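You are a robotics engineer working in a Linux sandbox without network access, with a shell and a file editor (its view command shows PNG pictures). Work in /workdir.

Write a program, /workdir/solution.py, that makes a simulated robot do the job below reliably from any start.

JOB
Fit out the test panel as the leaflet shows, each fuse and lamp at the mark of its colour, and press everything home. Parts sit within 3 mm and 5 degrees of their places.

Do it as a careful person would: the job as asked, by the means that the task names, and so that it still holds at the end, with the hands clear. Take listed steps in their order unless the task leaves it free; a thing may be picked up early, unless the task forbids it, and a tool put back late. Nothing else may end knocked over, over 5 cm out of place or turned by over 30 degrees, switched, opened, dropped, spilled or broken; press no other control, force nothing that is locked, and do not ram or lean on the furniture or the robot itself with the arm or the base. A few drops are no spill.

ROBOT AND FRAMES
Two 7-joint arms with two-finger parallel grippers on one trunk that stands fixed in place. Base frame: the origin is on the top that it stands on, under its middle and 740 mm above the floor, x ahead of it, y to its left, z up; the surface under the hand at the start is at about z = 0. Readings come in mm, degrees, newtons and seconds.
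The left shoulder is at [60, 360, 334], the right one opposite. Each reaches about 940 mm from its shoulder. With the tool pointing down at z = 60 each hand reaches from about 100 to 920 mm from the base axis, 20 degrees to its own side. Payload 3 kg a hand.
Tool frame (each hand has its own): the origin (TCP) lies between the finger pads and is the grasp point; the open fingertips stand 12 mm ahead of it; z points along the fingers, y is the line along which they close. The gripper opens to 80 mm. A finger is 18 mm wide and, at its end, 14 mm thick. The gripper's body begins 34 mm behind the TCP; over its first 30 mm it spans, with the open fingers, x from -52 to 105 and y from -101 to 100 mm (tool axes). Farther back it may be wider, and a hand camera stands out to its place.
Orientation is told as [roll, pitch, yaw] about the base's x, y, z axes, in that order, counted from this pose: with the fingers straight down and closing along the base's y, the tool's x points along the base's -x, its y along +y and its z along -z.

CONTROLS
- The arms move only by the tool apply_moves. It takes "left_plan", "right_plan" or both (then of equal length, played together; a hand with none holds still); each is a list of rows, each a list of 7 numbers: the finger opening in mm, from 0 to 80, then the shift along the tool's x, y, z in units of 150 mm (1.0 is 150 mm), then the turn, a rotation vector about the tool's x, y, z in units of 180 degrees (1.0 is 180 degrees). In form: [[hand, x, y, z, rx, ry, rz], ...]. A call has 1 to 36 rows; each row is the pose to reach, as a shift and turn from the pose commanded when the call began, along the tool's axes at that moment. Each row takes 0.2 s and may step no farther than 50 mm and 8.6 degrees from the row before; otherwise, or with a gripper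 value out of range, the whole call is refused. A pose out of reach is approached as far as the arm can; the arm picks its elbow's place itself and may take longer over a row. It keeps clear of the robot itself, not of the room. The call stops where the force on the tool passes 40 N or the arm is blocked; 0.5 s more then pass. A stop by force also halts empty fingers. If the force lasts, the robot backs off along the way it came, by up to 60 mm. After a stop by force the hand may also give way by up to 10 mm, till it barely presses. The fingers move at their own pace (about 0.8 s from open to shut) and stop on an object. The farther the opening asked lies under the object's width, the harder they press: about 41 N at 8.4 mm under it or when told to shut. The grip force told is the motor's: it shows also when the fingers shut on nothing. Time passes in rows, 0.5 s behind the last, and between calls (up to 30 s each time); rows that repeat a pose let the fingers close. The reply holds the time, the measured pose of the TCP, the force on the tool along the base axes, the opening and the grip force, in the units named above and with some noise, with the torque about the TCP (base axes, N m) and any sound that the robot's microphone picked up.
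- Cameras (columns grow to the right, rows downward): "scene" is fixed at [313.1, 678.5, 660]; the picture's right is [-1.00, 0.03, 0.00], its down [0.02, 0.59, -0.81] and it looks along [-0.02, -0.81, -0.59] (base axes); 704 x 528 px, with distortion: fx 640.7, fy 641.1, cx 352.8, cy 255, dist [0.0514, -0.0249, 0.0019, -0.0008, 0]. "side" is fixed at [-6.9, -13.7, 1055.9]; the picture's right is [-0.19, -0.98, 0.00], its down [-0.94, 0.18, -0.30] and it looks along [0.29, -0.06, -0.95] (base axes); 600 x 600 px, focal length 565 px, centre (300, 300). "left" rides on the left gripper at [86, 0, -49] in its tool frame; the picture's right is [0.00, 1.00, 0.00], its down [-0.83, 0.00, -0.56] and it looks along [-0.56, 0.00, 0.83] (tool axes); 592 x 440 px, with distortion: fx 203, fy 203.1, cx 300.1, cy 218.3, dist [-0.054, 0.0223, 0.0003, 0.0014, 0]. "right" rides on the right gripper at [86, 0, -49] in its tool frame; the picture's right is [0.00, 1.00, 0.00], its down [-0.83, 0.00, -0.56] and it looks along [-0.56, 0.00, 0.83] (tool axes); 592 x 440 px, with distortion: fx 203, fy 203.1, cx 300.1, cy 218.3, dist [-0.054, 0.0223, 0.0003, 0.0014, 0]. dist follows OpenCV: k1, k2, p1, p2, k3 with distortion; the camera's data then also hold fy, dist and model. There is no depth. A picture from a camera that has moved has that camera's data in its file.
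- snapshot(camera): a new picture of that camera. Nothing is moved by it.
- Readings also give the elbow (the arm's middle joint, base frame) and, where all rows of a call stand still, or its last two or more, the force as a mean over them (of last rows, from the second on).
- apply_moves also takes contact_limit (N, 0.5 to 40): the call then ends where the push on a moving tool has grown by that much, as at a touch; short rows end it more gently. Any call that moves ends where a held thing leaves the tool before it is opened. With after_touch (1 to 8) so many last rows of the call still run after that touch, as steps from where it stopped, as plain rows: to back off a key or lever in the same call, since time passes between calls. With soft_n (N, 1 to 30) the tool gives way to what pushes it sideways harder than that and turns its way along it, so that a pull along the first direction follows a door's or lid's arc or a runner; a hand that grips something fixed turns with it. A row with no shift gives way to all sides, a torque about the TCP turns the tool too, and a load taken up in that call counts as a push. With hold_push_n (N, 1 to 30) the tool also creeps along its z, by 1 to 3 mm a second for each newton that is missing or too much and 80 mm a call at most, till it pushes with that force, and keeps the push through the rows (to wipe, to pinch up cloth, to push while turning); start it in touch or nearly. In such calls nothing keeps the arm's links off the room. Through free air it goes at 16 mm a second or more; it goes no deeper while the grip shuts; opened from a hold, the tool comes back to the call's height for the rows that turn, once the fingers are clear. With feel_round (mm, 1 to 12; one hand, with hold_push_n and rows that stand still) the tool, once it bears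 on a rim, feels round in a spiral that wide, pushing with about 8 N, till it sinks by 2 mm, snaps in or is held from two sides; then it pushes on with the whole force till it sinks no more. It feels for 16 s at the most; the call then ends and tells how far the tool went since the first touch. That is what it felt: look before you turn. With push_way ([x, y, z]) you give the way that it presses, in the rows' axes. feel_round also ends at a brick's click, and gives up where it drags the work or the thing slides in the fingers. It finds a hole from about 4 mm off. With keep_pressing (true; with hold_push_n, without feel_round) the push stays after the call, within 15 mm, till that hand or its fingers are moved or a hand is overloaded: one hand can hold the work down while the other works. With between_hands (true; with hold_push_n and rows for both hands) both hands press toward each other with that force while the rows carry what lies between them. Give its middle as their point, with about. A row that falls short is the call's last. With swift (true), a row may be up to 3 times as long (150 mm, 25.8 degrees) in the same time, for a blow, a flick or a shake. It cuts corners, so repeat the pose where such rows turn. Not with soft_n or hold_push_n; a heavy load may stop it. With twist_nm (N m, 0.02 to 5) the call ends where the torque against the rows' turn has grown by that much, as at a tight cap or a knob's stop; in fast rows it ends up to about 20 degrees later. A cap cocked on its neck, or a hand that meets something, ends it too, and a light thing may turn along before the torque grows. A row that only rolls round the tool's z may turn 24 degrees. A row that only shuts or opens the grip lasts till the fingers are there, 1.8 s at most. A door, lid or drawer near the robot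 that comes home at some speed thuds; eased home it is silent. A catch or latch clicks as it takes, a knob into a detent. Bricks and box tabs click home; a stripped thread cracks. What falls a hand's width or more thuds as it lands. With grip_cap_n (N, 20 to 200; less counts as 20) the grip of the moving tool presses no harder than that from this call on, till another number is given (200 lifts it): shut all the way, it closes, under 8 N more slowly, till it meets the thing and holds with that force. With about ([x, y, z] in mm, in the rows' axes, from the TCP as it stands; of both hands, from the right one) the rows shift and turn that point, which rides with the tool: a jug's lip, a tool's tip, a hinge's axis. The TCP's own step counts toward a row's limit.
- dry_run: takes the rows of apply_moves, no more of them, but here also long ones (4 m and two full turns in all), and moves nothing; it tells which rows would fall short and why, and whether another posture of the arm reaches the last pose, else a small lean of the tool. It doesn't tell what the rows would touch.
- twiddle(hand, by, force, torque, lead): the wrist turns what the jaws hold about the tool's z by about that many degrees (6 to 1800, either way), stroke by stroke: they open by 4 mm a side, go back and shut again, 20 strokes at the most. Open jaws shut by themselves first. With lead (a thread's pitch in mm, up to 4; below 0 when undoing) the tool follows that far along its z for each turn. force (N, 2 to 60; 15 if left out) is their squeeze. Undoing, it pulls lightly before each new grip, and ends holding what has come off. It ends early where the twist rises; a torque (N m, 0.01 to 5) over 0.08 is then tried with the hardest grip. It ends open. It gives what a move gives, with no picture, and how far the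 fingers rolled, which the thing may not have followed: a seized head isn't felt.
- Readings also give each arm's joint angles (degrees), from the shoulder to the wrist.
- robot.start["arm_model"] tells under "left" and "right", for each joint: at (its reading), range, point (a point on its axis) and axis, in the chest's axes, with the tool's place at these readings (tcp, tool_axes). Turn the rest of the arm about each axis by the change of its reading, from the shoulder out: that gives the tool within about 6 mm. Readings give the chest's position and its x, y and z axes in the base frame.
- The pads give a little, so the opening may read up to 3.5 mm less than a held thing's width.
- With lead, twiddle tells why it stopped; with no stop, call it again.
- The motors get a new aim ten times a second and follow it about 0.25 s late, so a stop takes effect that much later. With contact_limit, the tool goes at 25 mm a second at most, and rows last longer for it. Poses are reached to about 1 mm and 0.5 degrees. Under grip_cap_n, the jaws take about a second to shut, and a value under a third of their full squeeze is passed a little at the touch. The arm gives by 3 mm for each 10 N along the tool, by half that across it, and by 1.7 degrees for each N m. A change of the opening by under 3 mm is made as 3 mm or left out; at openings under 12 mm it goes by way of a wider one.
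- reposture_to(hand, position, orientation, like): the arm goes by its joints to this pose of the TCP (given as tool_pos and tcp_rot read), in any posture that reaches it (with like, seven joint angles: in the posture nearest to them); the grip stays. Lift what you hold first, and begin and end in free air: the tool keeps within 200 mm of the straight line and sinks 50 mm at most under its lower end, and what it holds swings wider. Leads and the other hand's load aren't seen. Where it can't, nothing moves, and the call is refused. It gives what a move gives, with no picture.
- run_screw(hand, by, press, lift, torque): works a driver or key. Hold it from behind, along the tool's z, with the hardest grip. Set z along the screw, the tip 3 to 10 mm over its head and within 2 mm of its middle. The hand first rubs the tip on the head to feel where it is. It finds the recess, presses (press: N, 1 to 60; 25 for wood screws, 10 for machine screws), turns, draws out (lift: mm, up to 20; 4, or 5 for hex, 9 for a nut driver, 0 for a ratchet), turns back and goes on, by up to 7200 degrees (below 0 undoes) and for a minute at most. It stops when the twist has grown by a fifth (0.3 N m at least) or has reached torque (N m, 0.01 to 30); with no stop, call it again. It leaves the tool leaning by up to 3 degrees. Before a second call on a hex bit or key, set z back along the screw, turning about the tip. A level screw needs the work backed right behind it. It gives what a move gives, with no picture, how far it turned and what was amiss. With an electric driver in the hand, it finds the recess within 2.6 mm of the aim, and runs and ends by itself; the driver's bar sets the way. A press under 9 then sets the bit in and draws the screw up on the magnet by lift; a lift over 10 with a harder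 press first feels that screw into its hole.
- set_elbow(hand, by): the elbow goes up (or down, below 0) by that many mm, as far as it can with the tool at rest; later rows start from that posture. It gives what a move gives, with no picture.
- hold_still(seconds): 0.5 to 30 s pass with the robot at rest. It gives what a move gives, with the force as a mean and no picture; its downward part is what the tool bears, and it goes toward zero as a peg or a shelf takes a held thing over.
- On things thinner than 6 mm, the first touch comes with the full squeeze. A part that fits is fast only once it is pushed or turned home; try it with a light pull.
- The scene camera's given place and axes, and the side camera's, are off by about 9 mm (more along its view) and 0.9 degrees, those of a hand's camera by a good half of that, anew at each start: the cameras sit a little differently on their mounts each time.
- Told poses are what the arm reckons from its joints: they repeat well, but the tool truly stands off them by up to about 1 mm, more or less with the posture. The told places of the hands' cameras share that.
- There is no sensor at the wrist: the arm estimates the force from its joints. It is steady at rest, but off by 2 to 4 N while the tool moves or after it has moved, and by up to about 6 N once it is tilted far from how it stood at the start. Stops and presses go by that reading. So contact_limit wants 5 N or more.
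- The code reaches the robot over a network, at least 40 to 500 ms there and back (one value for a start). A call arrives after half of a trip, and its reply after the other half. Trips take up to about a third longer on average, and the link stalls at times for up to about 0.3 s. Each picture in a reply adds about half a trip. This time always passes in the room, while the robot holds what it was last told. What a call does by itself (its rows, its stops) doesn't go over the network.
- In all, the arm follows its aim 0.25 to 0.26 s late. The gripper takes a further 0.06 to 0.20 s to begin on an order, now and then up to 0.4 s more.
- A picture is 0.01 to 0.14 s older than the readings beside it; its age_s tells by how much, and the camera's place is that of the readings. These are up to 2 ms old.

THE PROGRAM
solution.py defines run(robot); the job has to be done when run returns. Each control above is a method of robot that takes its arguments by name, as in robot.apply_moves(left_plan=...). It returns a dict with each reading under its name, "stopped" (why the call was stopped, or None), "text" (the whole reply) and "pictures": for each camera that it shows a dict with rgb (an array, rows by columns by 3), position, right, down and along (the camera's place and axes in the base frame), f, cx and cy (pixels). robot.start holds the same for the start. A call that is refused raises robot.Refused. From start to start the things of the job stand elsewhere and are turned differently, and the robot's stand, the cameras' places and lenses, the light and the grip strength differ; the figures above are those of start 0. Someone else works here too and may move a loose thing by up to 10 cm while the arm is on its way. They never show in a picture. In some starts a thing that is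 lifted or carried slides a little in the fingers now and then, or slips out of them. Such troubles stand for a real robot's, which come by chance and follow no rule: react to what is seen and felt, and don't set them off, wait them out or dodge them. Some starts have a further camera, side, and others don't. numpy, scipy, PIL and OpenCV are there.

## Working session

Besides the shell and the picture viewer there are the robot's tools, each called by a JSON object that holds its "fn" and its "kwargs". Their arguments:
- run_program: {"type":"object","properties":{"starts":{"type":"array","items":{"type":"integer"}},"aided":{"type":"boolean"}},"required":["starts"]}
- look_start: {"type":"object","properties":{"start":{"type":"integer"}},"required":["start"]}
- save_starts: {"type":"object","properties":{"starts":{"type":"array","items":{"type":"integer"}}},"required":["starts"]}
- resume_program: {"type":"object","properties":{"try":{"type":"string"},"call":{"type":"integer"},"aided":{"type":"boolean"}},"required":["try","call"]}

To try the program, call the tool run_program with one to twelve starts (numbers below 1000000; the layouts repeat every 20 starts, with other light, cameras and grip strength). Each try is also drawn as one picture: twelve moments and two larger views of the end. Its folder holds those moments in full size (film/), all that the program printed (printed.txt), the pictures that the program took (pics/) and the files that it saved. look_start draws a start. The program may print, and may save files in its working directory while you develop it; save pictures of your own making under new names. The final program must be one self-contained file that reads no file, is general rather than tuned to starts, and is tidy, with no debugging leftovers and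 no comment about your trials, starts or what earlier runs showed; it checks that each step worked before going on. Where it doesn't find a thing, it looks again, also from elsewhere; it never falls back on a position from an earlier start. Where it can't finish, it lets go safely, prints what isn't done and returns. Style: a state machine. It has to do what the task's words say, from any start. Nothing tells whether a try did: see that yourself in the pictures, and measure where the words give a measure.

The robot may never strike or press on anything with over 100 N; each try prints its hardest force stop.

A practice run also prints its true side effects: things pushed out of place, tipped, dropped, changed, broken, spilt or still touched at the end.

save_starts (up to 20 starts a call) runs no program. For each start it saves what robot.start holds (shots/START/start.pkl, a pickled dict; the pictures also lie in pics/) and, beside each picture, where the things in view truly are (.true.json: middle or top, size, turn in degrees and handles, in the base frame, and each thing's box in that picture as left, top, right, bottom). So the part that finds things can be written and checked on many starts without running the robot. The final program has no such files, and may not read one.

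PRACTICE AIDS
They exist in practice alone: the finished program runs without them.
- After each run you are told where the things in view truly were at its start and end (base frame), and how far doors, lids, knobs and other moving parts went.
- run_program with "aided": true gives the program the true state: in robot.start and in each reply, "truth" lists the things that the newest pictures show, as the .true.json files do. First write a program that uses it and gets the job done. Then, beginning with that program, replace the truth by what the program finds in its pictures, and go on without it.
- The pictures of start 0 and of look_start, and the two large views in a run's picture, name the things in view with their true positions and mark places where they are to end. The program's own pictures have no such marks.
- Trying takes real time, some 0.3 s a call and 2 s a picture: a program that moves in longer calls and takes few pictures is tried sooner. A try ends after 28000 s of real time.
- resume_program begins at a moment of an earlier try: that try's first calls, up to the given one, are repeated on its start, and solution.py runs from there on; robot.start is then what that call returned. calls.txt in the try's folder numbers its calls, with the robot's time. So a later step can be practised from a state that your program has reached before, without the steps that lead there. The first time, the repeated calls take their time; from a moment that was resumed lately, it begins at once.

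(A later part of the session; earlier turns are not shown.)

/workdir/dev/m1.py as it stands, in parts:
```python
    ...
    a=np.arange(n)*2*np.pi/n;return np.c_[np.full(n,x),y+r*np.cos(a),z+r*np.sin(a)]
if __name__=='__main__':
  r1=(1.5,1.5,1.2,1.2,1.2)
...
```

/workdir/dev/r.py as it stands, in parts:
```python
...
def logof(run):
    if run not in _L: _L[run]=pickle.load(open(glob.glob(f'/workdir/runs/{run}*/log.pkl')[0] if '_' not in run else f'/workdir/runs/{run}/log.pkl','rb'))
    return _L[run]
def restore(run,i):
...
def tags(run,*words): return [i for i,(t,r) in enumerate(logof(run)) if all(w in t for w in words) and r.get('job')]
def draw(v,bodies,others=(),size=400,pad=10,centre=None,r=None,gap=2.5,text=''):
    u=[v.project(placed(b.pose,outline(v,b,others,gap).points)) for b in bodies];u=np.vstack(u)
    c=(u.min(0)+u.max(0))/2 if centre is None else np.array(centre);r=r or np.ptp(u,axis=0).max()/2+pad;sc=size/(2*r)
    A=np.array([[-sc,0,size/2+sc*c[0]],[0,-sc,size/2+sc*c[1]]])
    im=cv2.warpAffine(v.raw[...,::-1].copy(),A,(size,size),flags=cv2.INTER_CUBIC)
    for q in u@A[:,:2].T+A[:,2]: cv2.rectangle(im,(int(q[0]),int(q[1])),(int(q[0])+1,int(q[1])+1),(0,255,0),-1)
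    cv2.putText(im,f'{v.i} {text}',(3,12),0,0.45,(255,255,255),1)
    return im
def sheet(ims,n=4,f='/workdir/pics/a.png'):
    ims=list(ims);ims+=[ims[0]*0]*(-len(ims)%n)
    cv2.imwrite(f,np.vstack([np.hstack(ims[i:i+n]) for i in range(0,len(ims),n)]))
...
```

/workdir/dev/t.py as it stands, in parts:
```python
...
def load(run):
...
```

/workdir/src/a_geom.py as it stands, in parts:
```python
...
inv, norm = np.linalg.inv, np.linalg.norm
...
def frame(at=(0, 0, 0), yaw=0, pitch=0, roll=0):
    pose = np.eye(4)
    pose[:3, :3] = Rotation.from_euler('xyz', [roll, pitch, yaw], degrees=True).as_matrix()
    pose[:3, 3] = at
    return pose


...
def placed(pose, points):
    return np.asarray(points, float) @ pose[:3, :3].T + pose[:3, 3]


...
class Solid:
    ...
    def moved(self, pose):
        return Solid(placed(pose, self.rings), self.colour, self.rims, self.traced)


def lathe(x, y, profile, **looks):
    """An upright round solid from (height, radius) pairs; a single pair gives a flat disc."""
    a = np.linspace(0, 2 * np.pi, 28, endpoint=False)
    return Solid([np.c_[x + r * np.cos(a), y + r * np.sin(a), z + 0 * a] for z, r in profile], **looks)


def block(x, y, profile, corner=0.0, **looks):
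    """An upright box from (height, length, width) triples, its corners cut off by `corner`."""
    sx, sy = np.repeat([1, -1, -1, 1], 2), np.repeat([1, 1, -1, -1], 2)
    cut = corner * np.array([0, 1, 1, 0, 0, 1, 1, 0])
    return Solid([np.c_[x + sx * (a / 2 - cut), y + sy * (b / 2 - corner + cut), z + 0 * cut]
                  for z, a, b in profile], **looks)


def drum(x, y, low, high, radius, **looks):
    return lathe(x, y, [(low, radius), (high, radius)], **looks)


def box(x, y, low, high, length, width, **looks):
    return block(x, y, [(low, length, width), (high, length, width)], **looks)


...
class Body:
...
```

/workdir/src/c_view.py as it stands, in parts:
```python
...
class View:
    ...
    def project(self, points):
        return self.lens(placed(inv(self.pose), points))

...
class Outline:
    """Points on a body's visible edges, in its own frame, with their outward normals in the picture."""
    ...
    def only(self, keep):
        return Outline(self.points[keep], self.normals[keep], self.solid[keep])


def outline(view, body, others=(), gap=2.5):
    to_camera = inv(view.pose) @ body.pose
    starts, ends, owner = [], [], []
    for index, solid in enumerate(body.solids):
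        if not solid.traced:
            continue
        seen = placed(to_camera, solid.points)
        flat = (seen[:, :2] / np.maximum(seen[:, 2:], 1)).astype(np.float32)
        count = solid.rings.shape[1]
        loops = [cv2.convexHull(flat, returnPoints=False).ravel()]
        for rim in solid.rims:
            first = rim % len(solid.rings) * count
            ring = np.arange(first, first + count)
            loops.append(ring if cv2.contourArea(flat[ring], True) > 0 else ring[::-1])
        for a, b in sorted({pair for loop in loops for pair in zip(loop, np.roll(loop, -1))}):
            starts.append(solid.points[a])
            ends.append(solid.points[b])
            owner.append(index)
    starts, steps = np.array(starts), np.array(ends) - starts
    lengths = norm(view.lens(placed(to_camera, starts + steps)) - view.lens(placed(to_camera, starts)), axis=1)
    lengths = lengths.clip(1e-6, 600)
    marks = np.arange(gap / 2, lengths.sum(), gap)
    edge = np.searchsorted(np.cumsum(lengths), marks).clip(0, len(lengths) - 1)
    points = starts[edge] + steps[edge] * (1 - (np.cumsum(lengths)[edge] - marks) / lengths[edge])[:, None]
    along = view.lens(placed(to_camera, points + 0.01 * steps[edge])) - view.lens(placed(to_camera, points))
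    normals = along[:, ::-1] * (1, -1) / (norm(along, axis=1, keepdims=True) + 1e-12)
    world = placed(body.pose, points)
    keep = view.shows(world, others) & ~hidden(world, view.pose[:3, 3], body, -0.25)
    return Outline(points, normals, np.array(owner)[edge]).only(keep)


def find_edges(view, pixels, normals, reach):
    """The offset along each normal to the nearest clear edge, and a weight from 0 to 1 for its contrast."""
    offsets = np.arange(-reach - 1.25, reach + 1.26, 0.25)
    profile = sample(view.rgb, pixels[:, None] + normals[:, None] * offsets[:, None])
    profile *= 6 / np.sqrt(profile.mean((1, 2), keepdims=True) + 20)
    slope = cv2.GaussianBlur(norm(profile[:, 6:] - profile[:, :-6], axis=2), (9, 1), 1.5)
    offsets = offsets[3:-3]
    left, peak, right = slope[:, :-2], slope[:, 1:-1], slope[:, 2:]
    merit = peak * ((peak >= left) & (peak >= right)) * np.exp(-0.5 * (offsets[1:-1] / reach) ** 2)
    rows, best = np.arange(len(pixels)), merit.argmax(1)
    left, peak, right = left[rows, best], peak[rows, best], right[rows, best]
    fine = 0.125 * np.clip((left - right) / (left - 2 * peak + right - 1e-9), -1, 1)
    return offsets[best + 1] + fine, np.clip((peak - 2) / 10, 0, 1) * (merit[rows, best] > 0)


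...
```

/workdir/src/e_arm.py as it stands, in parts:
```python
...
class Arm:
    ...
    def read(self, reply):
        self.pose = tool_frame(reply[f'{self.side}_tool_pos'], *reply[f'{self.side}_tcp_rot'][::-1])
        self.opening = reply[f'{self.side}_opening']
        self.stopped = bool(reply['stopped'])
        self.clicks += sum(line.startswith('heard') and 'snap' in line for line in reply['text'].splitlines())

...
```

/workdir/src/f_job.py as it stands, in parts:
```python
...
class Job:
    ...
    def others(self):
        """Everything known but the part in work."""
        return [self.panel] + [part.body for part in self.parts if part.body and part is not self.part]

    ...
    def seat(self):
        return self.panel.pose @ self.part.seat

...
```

```bash
cd /workdir && cat > dev/u1.py <<'EOF'
exec(open('dev/r.py').read())
ims=[]
for run in ['012_start1','012_start7']:
  for name in ['yellow lamp','blue lamp']:
    for st in ['grasp','lift','verify']:
        i=tags(run,name,st)[0]; j,v=restore(run,i)
        b=Body(j.part.kind.solids,v.tool@j.held) if j.held is not None else j.part.body
        if st=='verify': b=Body(b.solids,j.seat())
        ims.append(draw(v,[b],size=300,r=45,text=st))
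sheet(ims,6)
EOF
python dev/u1.py; grep -A400 "## yellow lamp plan" runs/012_start7/log.txt | grep -v -E "cpu|pic|dry" | cut -c1-200 | sed 's/ J \[[^]]*\]//' | head -75
```

```text
## yellow lamp plan t 355.80 call 217
   plan (('left', 0, 31, 30), array([204.8, 223.8,  41.4,  -2.5,  30. ,   0. ]), array([336.2, -55.5,  66.4,   0.3,  30. ,  -0. ]))
## yellow lamp approach t 355.80 call 218
     mv 219 l 2  [ 335.3 -110.7  102.3] [ -0.1  15.6 -56.3] F [ 2.1 -1.7  1. ] w 34.70 
     mv 220 l 11  [204.3 224.3 102.3] [-0.1 30.1 -2.3] F [ 2.4 -1.6 -1.9] w 34.70 
   follow 0.46 [204.4 224.1  10.4   0.   -0.   -3.1] sup 0.85 level True
## yellow lamp grasp t 362.40 call 221
     mv 222 l 2  [204.5 223.8 103.4] [ 0.5 29.8 -2.9] F [ 2.6 -1.4 -1.2] w 34.70 
     mv 223 l 14 {'contact_limit': 10} [204.7 223.4  41.3] [-0.3 29.8 -3.3] F [ 2.2 -1.  -0.2] w 34.70 
   follow 0.54 [204.9 224.4  10.4   0.    0.   -2.6] sup 0.68 level True
     mv 225 l 3  [204.9 224.2  41.5] [-0.2 29.8 -3.2] F [2.6 2.1 3.6] w 20.80 
   off_seat [309.1 -25.    0. ] sup 0.68
## yellow lamp lift t 370.10 call 225
     mv 226 l 5 {'contact_limit': 15} [204.9 223.8  58.9] [-0.3 29.8 -3.3] F [ 3.8 -0.2 -1.4] w 20.80 
     mv 227 l 4  [204.6 224.1 125.8] [-0.3 29.9 -3.3] F [ 0.3 -0.4 -0.2] w 20.80 
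   held 0.09 [ -0.4  -0.2 -31.   -0.1   0.    0.7] None
## yellow lamp carry t 373.60 call 228
     mv 229 l 9  [337.1 -56.  126. ] [-0.3 29.7 -0.3] F [ 1.9 -1.2 -1.2] w 20.80 
## yellow lamp align t 376.90 call 229
   held -0.00 [ -0.7  -0.4 -31.   -0.1   0.    0.7] None
   panel [ 278.4 -119.7   34.5   -0.    -0.     0.3] sup 0.95 seat [336.1 -55.4  35.5]
     mv 231 l 9 {'contact_limit': 8} [336.2 -55.1  86.1] [-0.3 29.7 -0.3] F [3.4 0.2 0.1] w 20.80 
   held -1.91 [ -1.5  -0.3 -29.1  -0.    0.8   0.7] None
   panel [ 278.2 -119.9   34.6   -0.    -0.     0.3] sup 0.94 seat [335.9 -55.5  35.6]
     mv 233 l 2 {'contact_limit': 8} [337.2 -54.4  82.2] [-0.1 29.1 -0.2] F [2.8 0.4 0.1] w 20.80 
     mv 234 l 2 {'contact_limit': 8} [336.8 -55.7  82.2] [-0.1 29.1 -0.2] F [3.1 0.  0.3] w 20.80 
     mv 235 l 2 {'contact_limit': 8} [337.  -55.4  81.3] [-0.4 28.6 -0.9] F [ 2.7 -0.2  0. ] w 20.80 
## yellow lamp press t 384.60 call 235
     mv 236 l 9 {'contact_limit': 6} [336.5 -55.4  77.9] [-0.3 28.7 -0.9] F [ 2.8  0.3 -0.6] w 20.80 stopped in row 4 (left hand): the force on the tool changed by as m
     mv 237 l 14 {'hold_push_n': 20, 'soft_n': 3} [336.1 -54.8  65.8] [-0.4 29.  -0.8] F [ 0.5 -0.2 18.8] w 20.80 heard: snap
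   held -0.46 [ -1.4  -0.3 -28.7  -0.1   0.1   0.7] None
   off_seat [0.9 1.6 0.1] sup 0.37
     mv 239 l 14 {'hold_push_n': 23, 'soft_n': 3} [336.1 -54.9  65.8] [-0.3 28.9 -0.6] F [ 1.8  2.  23.9] w 20.80 
   held -0.23 [ -1.3  -0.3 -28.5  -0.1  -0.3   0.7] None
   off_seat [1.  1.8 0.3] sup 0.35
     mv 241 l 14 {'hold_push_n': 26, 'soft_n': 3} [336.1 -54.9  65.7] [-0.4 28.9 -0.7] F [ 0.1  0.7 26.9] w 20.80 
   held -0.29 [ -1.2  -0.4 -28.2  -0.2  -0.7   0.7] None
   off_seat [1.2 2.1 0.8] sup 0.29
     mv 243 l 6 {'contact_limit': 20} [332.8 -53.4  72.1] [-0.1 29.8 -0.5] F [  1.3  -3.4 -13.8] w 20.80 
## yellow lamp align t 401.00 call 243
   held 0.63 [ -0.8  -0.2 -28.8  -0.   -1.5   0.6] None
   panel [ 278.2 -119.9   34.6   -0.    -0.     0.3] sup 0.20 seat [335.9 -55.5  35.6]
     mv 245 l 2  [336.8 -55.2  83.2] [-0.2 31.2 -0.2] F [ -0.9  -3.9 -14.2] w 20.60 
     mv 246 l 2 {'contact_limit': 8} [337.4 -54.9  83.9] [-0.2 31.2 -0.2] F [ -1.1  -3.7 -14.4] w 20.60 
   held 2.14 [  0.1  -0.3 -30.9  -0.1  -2.3   0.6] None
   panel [ 278.2 -119.9   34.6   -0.    -0.     0.3] sup 0.14 seat [335.9 -55.5  35.6]
     mv 248 l 2 {'contact_limit': 8} [338.  -55.3  84.8] [ 0.  33.6 -0.2] F [  0.6  -3.3 -13.4] w 20.60 
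     mv 249 l 2 {'contact_limit': 8} [338.  -55.3  84.7] [-0.1 33.6 -0.2] F [  3.3  -1.8 -11.6] w 20.60 
     mv 250 l 2 {'contact_limit': 8} [338.6 -55.1  84. ] [-0.1 33.8 -0.2] F [ 5.1 -1.4 -9. ] w 20.60 
## yellow lamp press t 408.50 call 250
     mv 251 l 9 {'contact_limit': 6} [338.2 -54.   73.4] [ 0.2 33.6  0. ] F [ 7.8  2.5 -9.4] w 20.60 stopped in row 6 (left hand): the force on the tool changed by as m
     mv 252 l 14 {'hold_push_n': 20, 'soft_n': 3} [339.8 -53.7  66.4] [ 0.2 33.3 -0.1] F [ 1.7 -1.1 18.3] w 20.60 
   held -1.36 [ -2.   -0.2 -29.5   0.1   1.    0.4] None
   off_seat [3.2 1.2 1. ] sup 0.31
     mv 254 l 14 {'hold_push_n': 23, 'soft_n': 3} [339.8 -53.7  66.4] [ 0.1 33.3 -0.2] F [ 0.9  0.1 21.6] w 20.60 
   held -0.29 [ -2.1  -0.2 -29.2   0.    0.9   0.4] None
   off_seat [3.1 1.5 0.9] sup 0.31
     mv 256 l 14 {'hold_push_n': 26, 'soft_n': 3} [339.7 -53.7  66.3] [ 0.1 33.3 -0.2] F [ 1.5 -0.6 26.5] w 20.60 
   held -0.20 [ -2.   -0.2 -29.   -0.    0.7   0.4] None
   off_seat [3.1 1.7 0.7] sup 0.32
     mv 258 l 6 {'contact_limit': 20} [334.6 -52.2  72.7] [ 0.4 32.5 -0.4] F [  2.6   2.2 -12.5] w 20.60 
## yellow lamp align t 425.30 call 258
   held 0.47 [ -1.2  -0.2 -29.5   0.1  -0.6   0.3] None
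   panel [ 278.2 -119.9   34.6   -0.    -0.     0.3] sup 0.20 seat [335.9 -55.5  35.6]
     mv 260 l 2  [336.  -56.6  85.4] [ 0.4 32.9  0. ] F [ -0.5  -3.3 -14.3] w 20.60 
     mv 261 l 2 {'contact_limit': 8} [337.3 -55.2  85.2] [ 0.3 33.1  0.1] F [ -0.5  -4.1 -13.6] w 20.60 
   held 2.33 [ -0.2  -0.2 -31.8   0.1  -1.6   0.3] None
   panel [ 278.2 -119.9   34.6   -0.    -0.     0.3] sup 0.13 seat [335.9 -55.5  35.6]
     mv 263 l 2 {'contact_limit': 8} [337.9 -55.   84.2] [ 0.3 34.9  0.2] F [  1.   -2.9 -13. ] w 20.60 
     mv 264 l 2 {'contact_limit': 8} [337.8 -54.9  84.2] [ 0.2 34.9  0.2] F [  1.8  -5.1 -12.3] w 20.60 
     mv 265 l 2 {'contact_limit': 8} [337.4 -55.1  85.1] [ 0.4 34.5 -0.2] F [  4.3  -1.8 -10.9] w 20.60 
## yellow lamp press t 432.80 call 265
     mv 266 l 9 {'contact_limit': 6} [338.4 -53.8  78.3] [ 0.7 34.6 -0.1] F [  6.3   0.3 -10.1] w 20.60 stopped in row 5 (left hand): the force on the tool changed by a
     mv 267 l 14 {'hold_push_n': 20, 'soft_n': 3} [340.5 -53.3  66.7] [ 0.1 34.4 -0.5] F [ 1.7 -3.2 18.3] w 20.50 
   held -1.95 [ -2.1  -0.3 -29.8  -0.1   1.3   0.4] None
```

View /workdir/pics/a.png

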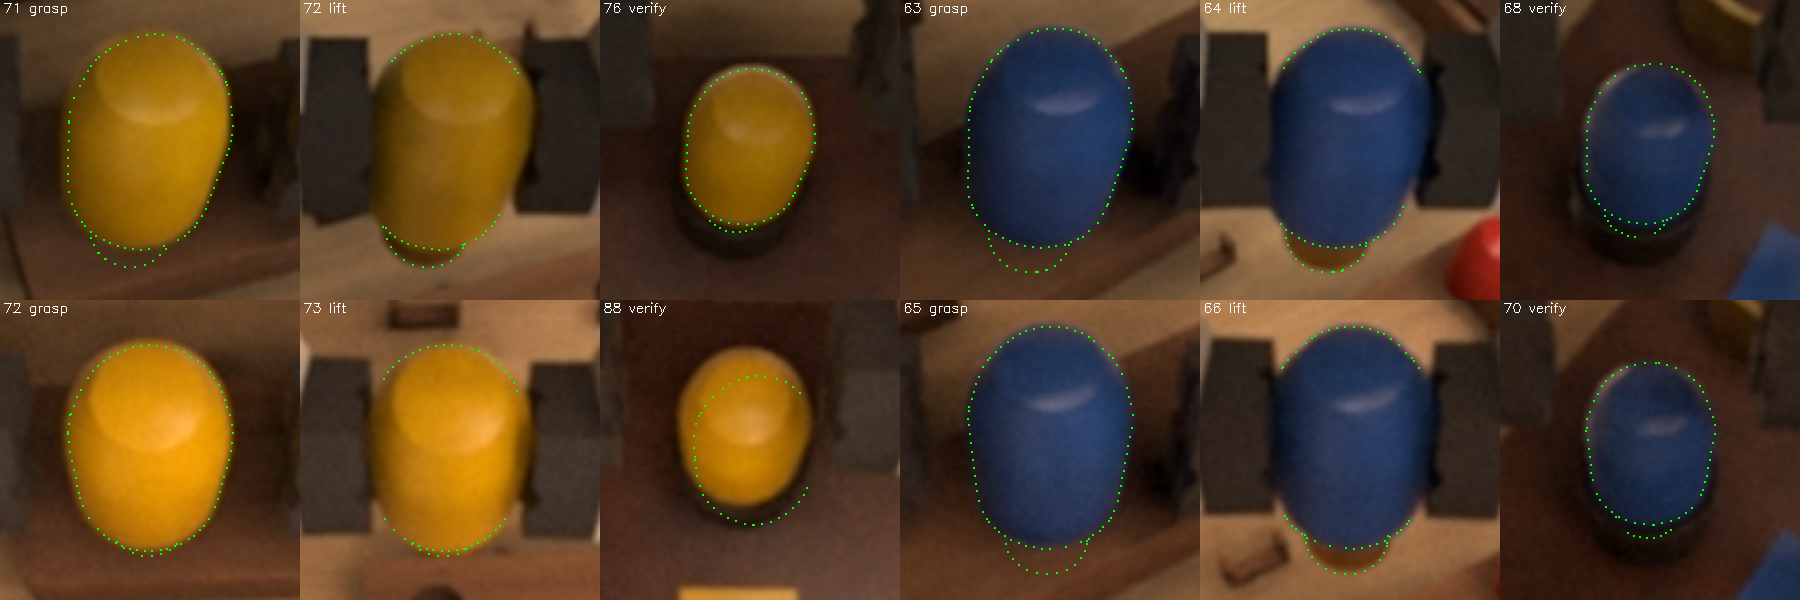

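```bash
cd /workdir && cat > dev/u1.py <<'EOF'
exec(open('dev/r.py').read())
ims=[]
for run,names in [('012_start8',['red fuse','fuse cover','small cap','big cap','knob','relay'])]:
  for st in ['approach','grasp','lift','verify']:
    for name in names:
        i=tags(run,name,st)[-1 if st=='approach' and 'cap' not in name else 0]; j,v=restore(run,i)
        j2,_=restore(run,i+1)
        b=Body(j.part.kind.solids,v.tool@j.held) if j.held is not None else j2.part.body if j2.part.kind is j.part.kind and st!='verify' else j.part.body
        if st=='verify': b=Body(b.solids,j.seat())
        ims.append(draw(v,[b],size=280,text=st,pad=12,gap=3))
sheet(ims,6)
EOF
python dev/u1.py
```

```text
(no output)
```

View /workdir/pics/a.png

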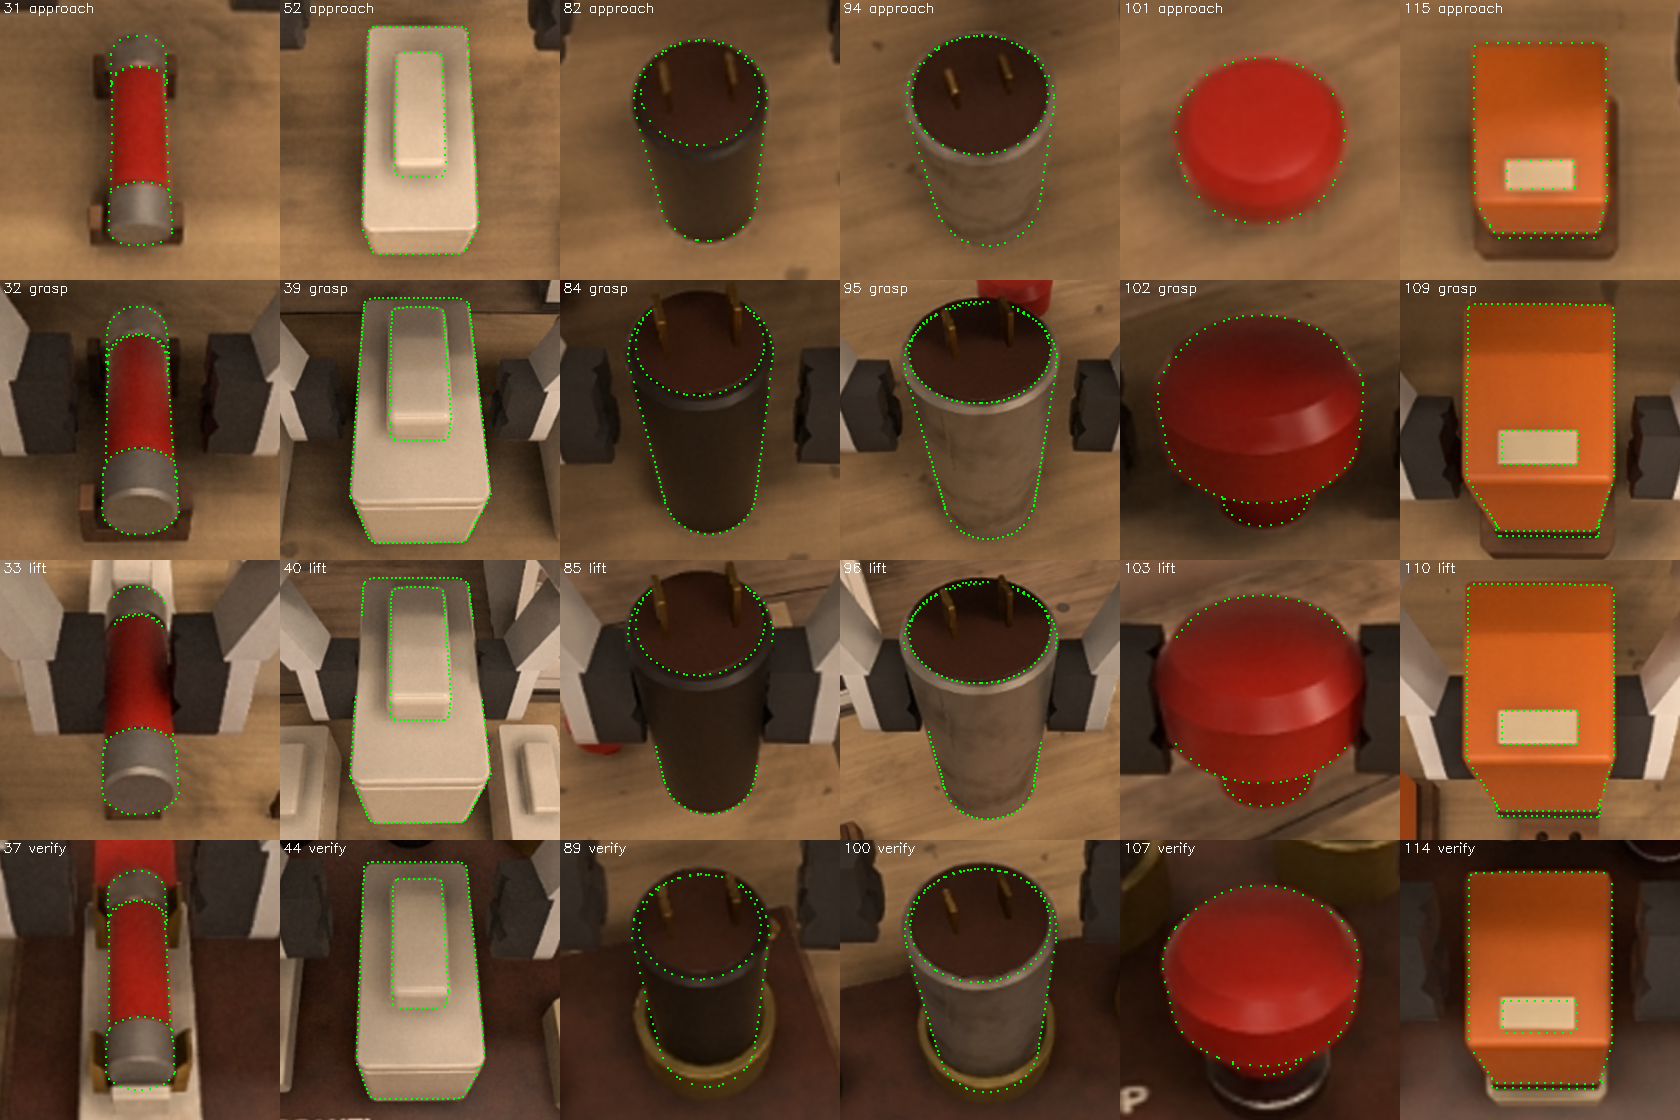

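```bash
cd /workdir && cat > dev/u2.py <<'EOF'
exec(open('dev/r.py').read())
import inspect
src=open('src/c_view.py').read(); a=src.index('def outline('); b=src.index('def find_edges')
code=src[a:b].replace('def outline(','def outline2(').replace("owner.append(index)","owner.append(index); AB.append((a,b))").replace("starts, ends, owner = [], [], []","starts, ends, owner, AB = [], [], [], []")
code=code.replace("return Outline(points, normals, np.array(owner)[edge]).only(keep)","t=(1 - (np.cumsum(lengths)[edge] - marks) / lengths[edge]); return np.array(owner)[edge][keep],np.array(AB)[edge][keep],t[keep],normals[keep]")
exec(code)
def pts(solids,tr):
    o,ab,t,_=tr; off=np.cumsum([0]+[len(s.points) for s in solids])[o]; P=np.vstack([s.points for s in solids])
    return P[off+ab[:,0]]*(1-t[:,None])+P[off+ab[:,1]]*t[:,None]
RUNS=['012_start1','012_start7','012_start8','012_start9']
def gather(name):
    out=[]
    for run in RUNS:
        L=logof(run)
        for i in tags(run,name):
            st=L[i][0].split()[-1]
            if st not in('approach','grasp','verify') or i+1>=len(L): continue
            j,v=restore(run,i); j2,_=restore(run,i+1); k=j.parts.index(j.part)
            if st=='verify':
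                if not j2.parts[k].home: continue
                pose=j2.panel.pose@j.part.seat; j.panel=j2.panel
            else:
                if not j.part.level or j2.parts[k].body is None or not j2.parts[k].level: continue
                pose=j2.parts[k].body.pose
            out.append((v,pose,st=='verify',j.others()))
    return out
def fit(name,make,p0,sig,extra=None):
    D=gather(name); p=np.array(list(p0)+[0.]); p00=p.copy(); sig=np.array(list(sig)+[1.]); n=len(p); X=np.zeros((len(D),3))
    def pose(d,x,p): return d[1]@frame((x[0],x[1],p[-1]*d[2]),x[2])
    for it,reach in enumerate((3,3,2,2,1.5,1.5)):
        S=make(*p[:-1]); Sd=[make(*(p+0.05*np.eye(n)[k])[:-1]) for k in range(n)]
        H=np.diag(1/sig**2); g=(p00-p)/sig**2; back=[]; sup=[]
        for d,x in zip(D,X):
            v=d[0]; tr=outline2(v,Body(S,pose(d,x,p)),d[3]); N=tr[3]
            if len(N)<10: back.append(None); continue
            P=pts(S,tr); f=lambda P,x,p:(v.project(placed(pose(d,x,p),P))*N).sum(1)
            u=v.project(placed(pose(d,x,p),P)); off,w=find_edges(v,u,N,reach); f0=f(P,x,p)
            sup.append(np.mean(np.minimum(2*w,1)*(abs(off)<0.7)))
            A=np.array([(f(pts(Sd[k],tr),x,p+0.05*np.eye(n)[k])-f0)/0.05 for k in range(n)]).T
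            B=np.array([(f(P,x+0.05*e,p)-f0)/0.05 for e in np.eye(3)]).T
            W=w/(1+(off/(reach/3))**2)/0.3**2*25/(len(N)+25); sx=np.array([.4,.4,1]) if d[2] else np.array([.7,.7,2])
            C=inv(B.T@(B*W[:,None])+np.diag(1/sx**2)); AB=A.T@(B*W[:,None]); gb=B.T@(W*off)-x/sx**2
            H+=A.T@(A*W[:,None])-AB@C@AB.T; g+=A.T@(W*off)-AB@C@gb; back.append((C,AB,gb))
        dp=np.linalg.solve(H,g); p+=dp
        for k,bk in enumerate(back):
            if bk: X[k]+=bk[0]@(bk[2]-bk[1].T@dp)
        if it==0: s0=np.mean(sup)
    ver=np.array([d[2] for d in D])
    print(name,len(D),'support %.2f -> %.2f'%(s0,np.mean(sup)),'\n  was',p00,'\n  now',p,'\n  seat offs',X[ver].mean(0),X[ver].std(0),'start offs',X[~ver].mean(0))
def fuse(h,r,a,R,b,c,rc):
    caps=[lathe(0,0,[(e*a,R),(e*b,R),(e*c,rc)],rims=[0]) for e in(-1,1)]
    return [s.moved(frame((0,0,h),pitch=90)) for s in [drum(0,0,-a,a,r)]+caps]
if __name__=='__main__':
  fit('d fuse',fuse,[7,6.6,15.5,7,24.5,25.3,6.2],[2,1,1,1,.5,.5,.5])
  fit('w fuse',fuse,[7,6.6,15.5,7,24.5,25.3,6.2],[2,1,1,1,.5,.5,.5])
  fit('lamp',lambda a,r,b,c,rc,d,rd,e,re:[lathe(0,0,[(a,r),(b,r),(c,rc),(d,rd),(e,re)])],[14.1,10.8,29.4,34,9.3,37,7,38.5,3],[2,1,2,2,1,2,1,1,1])
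  fit('cover',lambda z,l,w,h,h2,l2,w2,rl,rw,rh:[block(0,0,[(z,l,w),(h,l,w),(h2,l2,w2)],corner=1.5),block(0,0,[(h2,rl,rw),(rh-1,rl,rw),(rh,rl-2,rw-2)],corner=1)],[0,72.6,34,33,34.5,69.6,31,40,14.5,41.7],[2,1,1,1,1,1,1,1,1,1])
  can=lambda z,r,h,b,h2,r2:[lathe(0,0,[(z,r),(h-b,r),(h,r-b)]),lathe(0,0,[(h2,r2)]),box(0,0,h,h+9,6,15,traced=False)]
  fit('small cap',can,[0,12.9,49.6,.8,50.6,11.3],[2,1,1,.3,1,1]); fit('big cap',can,[0,17.2,61.2,.8,62.2,15.6],[2,1,1,.3,1,1])
  fit('knob',lambda a,ra,b,r,c,d,rd,z,rs:[lathe(0,0,[(a,ra),(b,r),(c,r),(d,rd)]),drum(0,0,z,a,rs)],[11,14.5,13.1,15.9,21.3,25.9,11.6,0,8],[1,1,1,1,1,1,1,2,1])
  fit('relay',lambda a,l,w,h,lx,lz,ll,lw,z,bl,bw:[block(0,0,[(a,l,w),(h-.8,l,w),(h,l-1.6,w-1.6)],corner=.8),block(lx,0,[(lz,ll,lw)]),box(0,0,z,a,bl,bw)],[16.5,33,27,53.1,-11,53.9,5.9,13.7,12,34,28],[2,1,1,2,1,2,1,1,2,1,1])
EOF
python dev/u2.py
```

```text
d fuse 13 support 0.77 -> 0.84 
  was [ 7.   6.6 15.5  7.  24.5 25.3  6.2  0. ] 
  now [ 7.55  6.62 15.53  6.89 25.14 25.44  6.06 -0.35] 
  seat offs [ 0.07  0.16 -0.18] [0.05 0.05 0.15] start offs [-0.31  0.05  0.01]
w fuse 12 support 0.75 -> 0.84 
  was [ 7.   6.6 15.5  7.  24.5 25.3  6.2  0. ] 
  now [ 7.31  6.73 15.52  6.86 25.   26.1   5.47 -0.04] 
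  seat offs [ 0.08  0.07 -0.14] [0.19 0.06 0.2 ] start offs [ 0.07 -0.02 -0.05]
lamp 35 support 0.79 -> 0.91 
  was [14.1 10.8 29.4 34.   9.3 37.   7.  38.5  3.   0. ] 
  now [14.21 11.1  27.84 33.11  9.83 37.21  6.55 38.5   3.    0.9 ] 
  seat offs [-0.25  0.36 -0.03] [0.13 0.2  0.07] start offs [ 0.23 -0.06  0.03]
cover 36 support 0.60 -> 0.81 
  was [ 0.  72.6 34.  33.  34.5 69.6 31.  40.  14.5 41.7  0. ] 
  now [-0.   72.17 34.63 31.98 33.13 71.84 32.06 37.09 14.81 42.9   0.13] 
  seat offs [-0.46 -0.13  0.24] [0.52 0.79 0.28] start offs [ 0.09 -0.02  0.05]
small cap 10 support 0.43 -> 0.68 
  was [ 0.  12.9 49.6  0.8 50.6 11.3  0. ] 
  now [ 0.   12.81 50.2   0.76 50.74 12.    0.5 ] 
  seat offs [0.01 0.2  0.04] [0.21 0.15 0.05] start offs [ 0.15 -0.12  0.08]
big cap 10 support 0.43 -> 0.70 
  was [ 0.  17.2 61.2  0.8 62.2 15.6  0. ] 
  now [-0.   17.37 62.62  1.05 63.62 15.6   0.01] 
  seat offs [0.02 0.06 0.  ] [0.23 0.15 0.05] start offs [-0.69 -0.18  0.05]
knob 10 support 0.79 -> 0.91 
  was [11.  14.5 13.1 15.9 21.3 25.9 11.6  0.   8.   0. ] 
  now [11.5  14.12 13.09 15.94 21.82 26.   12.21  1.06  8.88  0.35] 
  seat offs [-0.42  0.07 -0.06] [0.24 0.03 0.13] start offs [-0.18  0.1   0.01]
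relay 15 support 0.68 -> 0.97 
  was [ 16.5  33.   27.   53.1 -11.   53.9   5.9  13.7  12.   34.   28.    0. ] 
  now [ 17.56  33.41  27.45  53.36 -10.93  54.43   6.06  14.02  16.18  32.76  27.96  -0.89] 
  seat offs [-0.76  0.11  0.39] [0.36 0.09 0.47] start offs [-0.19  0.06  0.01]
```

```bash
cd /workdir && python - <<'EOF'
import json,glob
seen=set()
for f in glob.glob('shots/0/pics/*.true.json'):
    d=json.load(open(f)); d=d if isinstance(d,list) else d.get('things',d)
    for t in d:
        n=t.get('name')
        if n not in seen: seen.add(n); print({k:v for k,v in t.items() if k not in('box',)})
EOF
cat > dev/u3.py <<'EOF'
exec(open('dev/r.py').read())
ims=[]
for run in ['012_start8','012_start1','012_start9']:
    for name,st in [('fuse cover','lift'),('small cap','approach')]:
        i=tags(run,name,st)[0]; j,v=restore(run,i)
        b=Body(j.part.kind.solids,v.tool@j.held) if j.held is not None else j.part.body
        ims.append(draw(v,[b],size=500,text=st,pad=8,gap=8))
sheet(ims[::2]+ims[1::2],3)
EOF
python dev/u3.py
```

```text
{'name': 'big can capacitor', 'centre': [325.0, -355.0, 47.0], 'size': [35.0, 35.0, 70.0], 'yaw': -90.0, 'tilt': 0, 'foot_top_z': [12.0, 82.0]}
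{'name': 'small can capacitor', 'centre': [325.0, -435.0, 41.0], 'size': [26.0, 26.0, 58.0], 'yaw': -90.0, 'tilt': 0, 'foot_top_z': [12.0, 70.0]}
{'name': 'red fuse', 'centre': [280.0, 159.0, 24.0], 'size': [14.0, 51.0, 14.0], 'yaw': -90.0, 'tilt': 9, 'foot_top_z': [16.0, 32.0]}
{'name': 'yellow fuse', 'centre': [280.0, 94.0, 24.0], 'size': [14.0, 51.0, 14.0], 'yaw': -90.0, 'tilt': 9, 'foot_top_z': [16.0, 32.0]}
{'name': 'blue fuse', 'centre': [280.0, 224.0, 24.0], 'size': [14.0, 51.0, 14.0], 'yaw': -90.0, 'tilt': 9, 'foot_top_z': [16.0, 32.0]}
{'name': 'porcelain fuse cover', 'centre': [400.0, 225.0, 33.0], 'size': [34.0, 73.0, 42.0], 'yaw': -90.0, 'tilt': 0, 'foot_top_z': [12.0, 54.0]}
{'name': 'red pilot lamp', 'centre': [205.0, 95.0, 31.0], 'size': [22.0, 22.0, 38.0], 'yaw': -90.0, 'tilt': 0, 'foot_top_z': [12.0, 51.0]}
{'name': 'yellow pilot lamp', 'centre': [205.0, 225.0, 31.0], 'size': [22.0, 22.0, 38.0], 'yaw': -90.0, 'tilt': 0, 'foot_top_z': [12.0, 51.0]}
{'name': 'blue pilot lamp', 'centre': [205.0, 160.0, 31.0], 'size': [22.0, 22.0, 38.0], 'yaw': -90.0, 'tilt': 0, 'foot_top_z': [12.0, 51.0]}
{'name': 'mushroom knob', 'centre': [410.0, -395.0, 25.0], 'size': [32.0, 32.0, 26.0], 'yaw': -90.0, 'tilt': 0, 'foot_top_z': [12.0, 38.0]}
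{'name': 'plug-in relay', 'centre': [235.0, -355.0, 40.0], 'size': [28.0, 34.0, 54.0], 'yaw': -90.0, 'tilt': 0, 'foot_top_z': [13.0, 67.0]}
{'name': 'test panel leaflet', 'centre': [599.0, -98.0, 133.0], 'size': [420.0, 193.0, 265.0], 'yaw': -91.0, 'tilt': 0, 'foot_top_z': [0.0, 265.0]}
{'name': 'panel parts board', 'centre': [325.0, -120.0, 13.0], 'size': [780.0, 310.0, 26.0], 'yaw': -90.0, 'tilt': 0, 'foot_top_z': [0.0, 26.0]}
```

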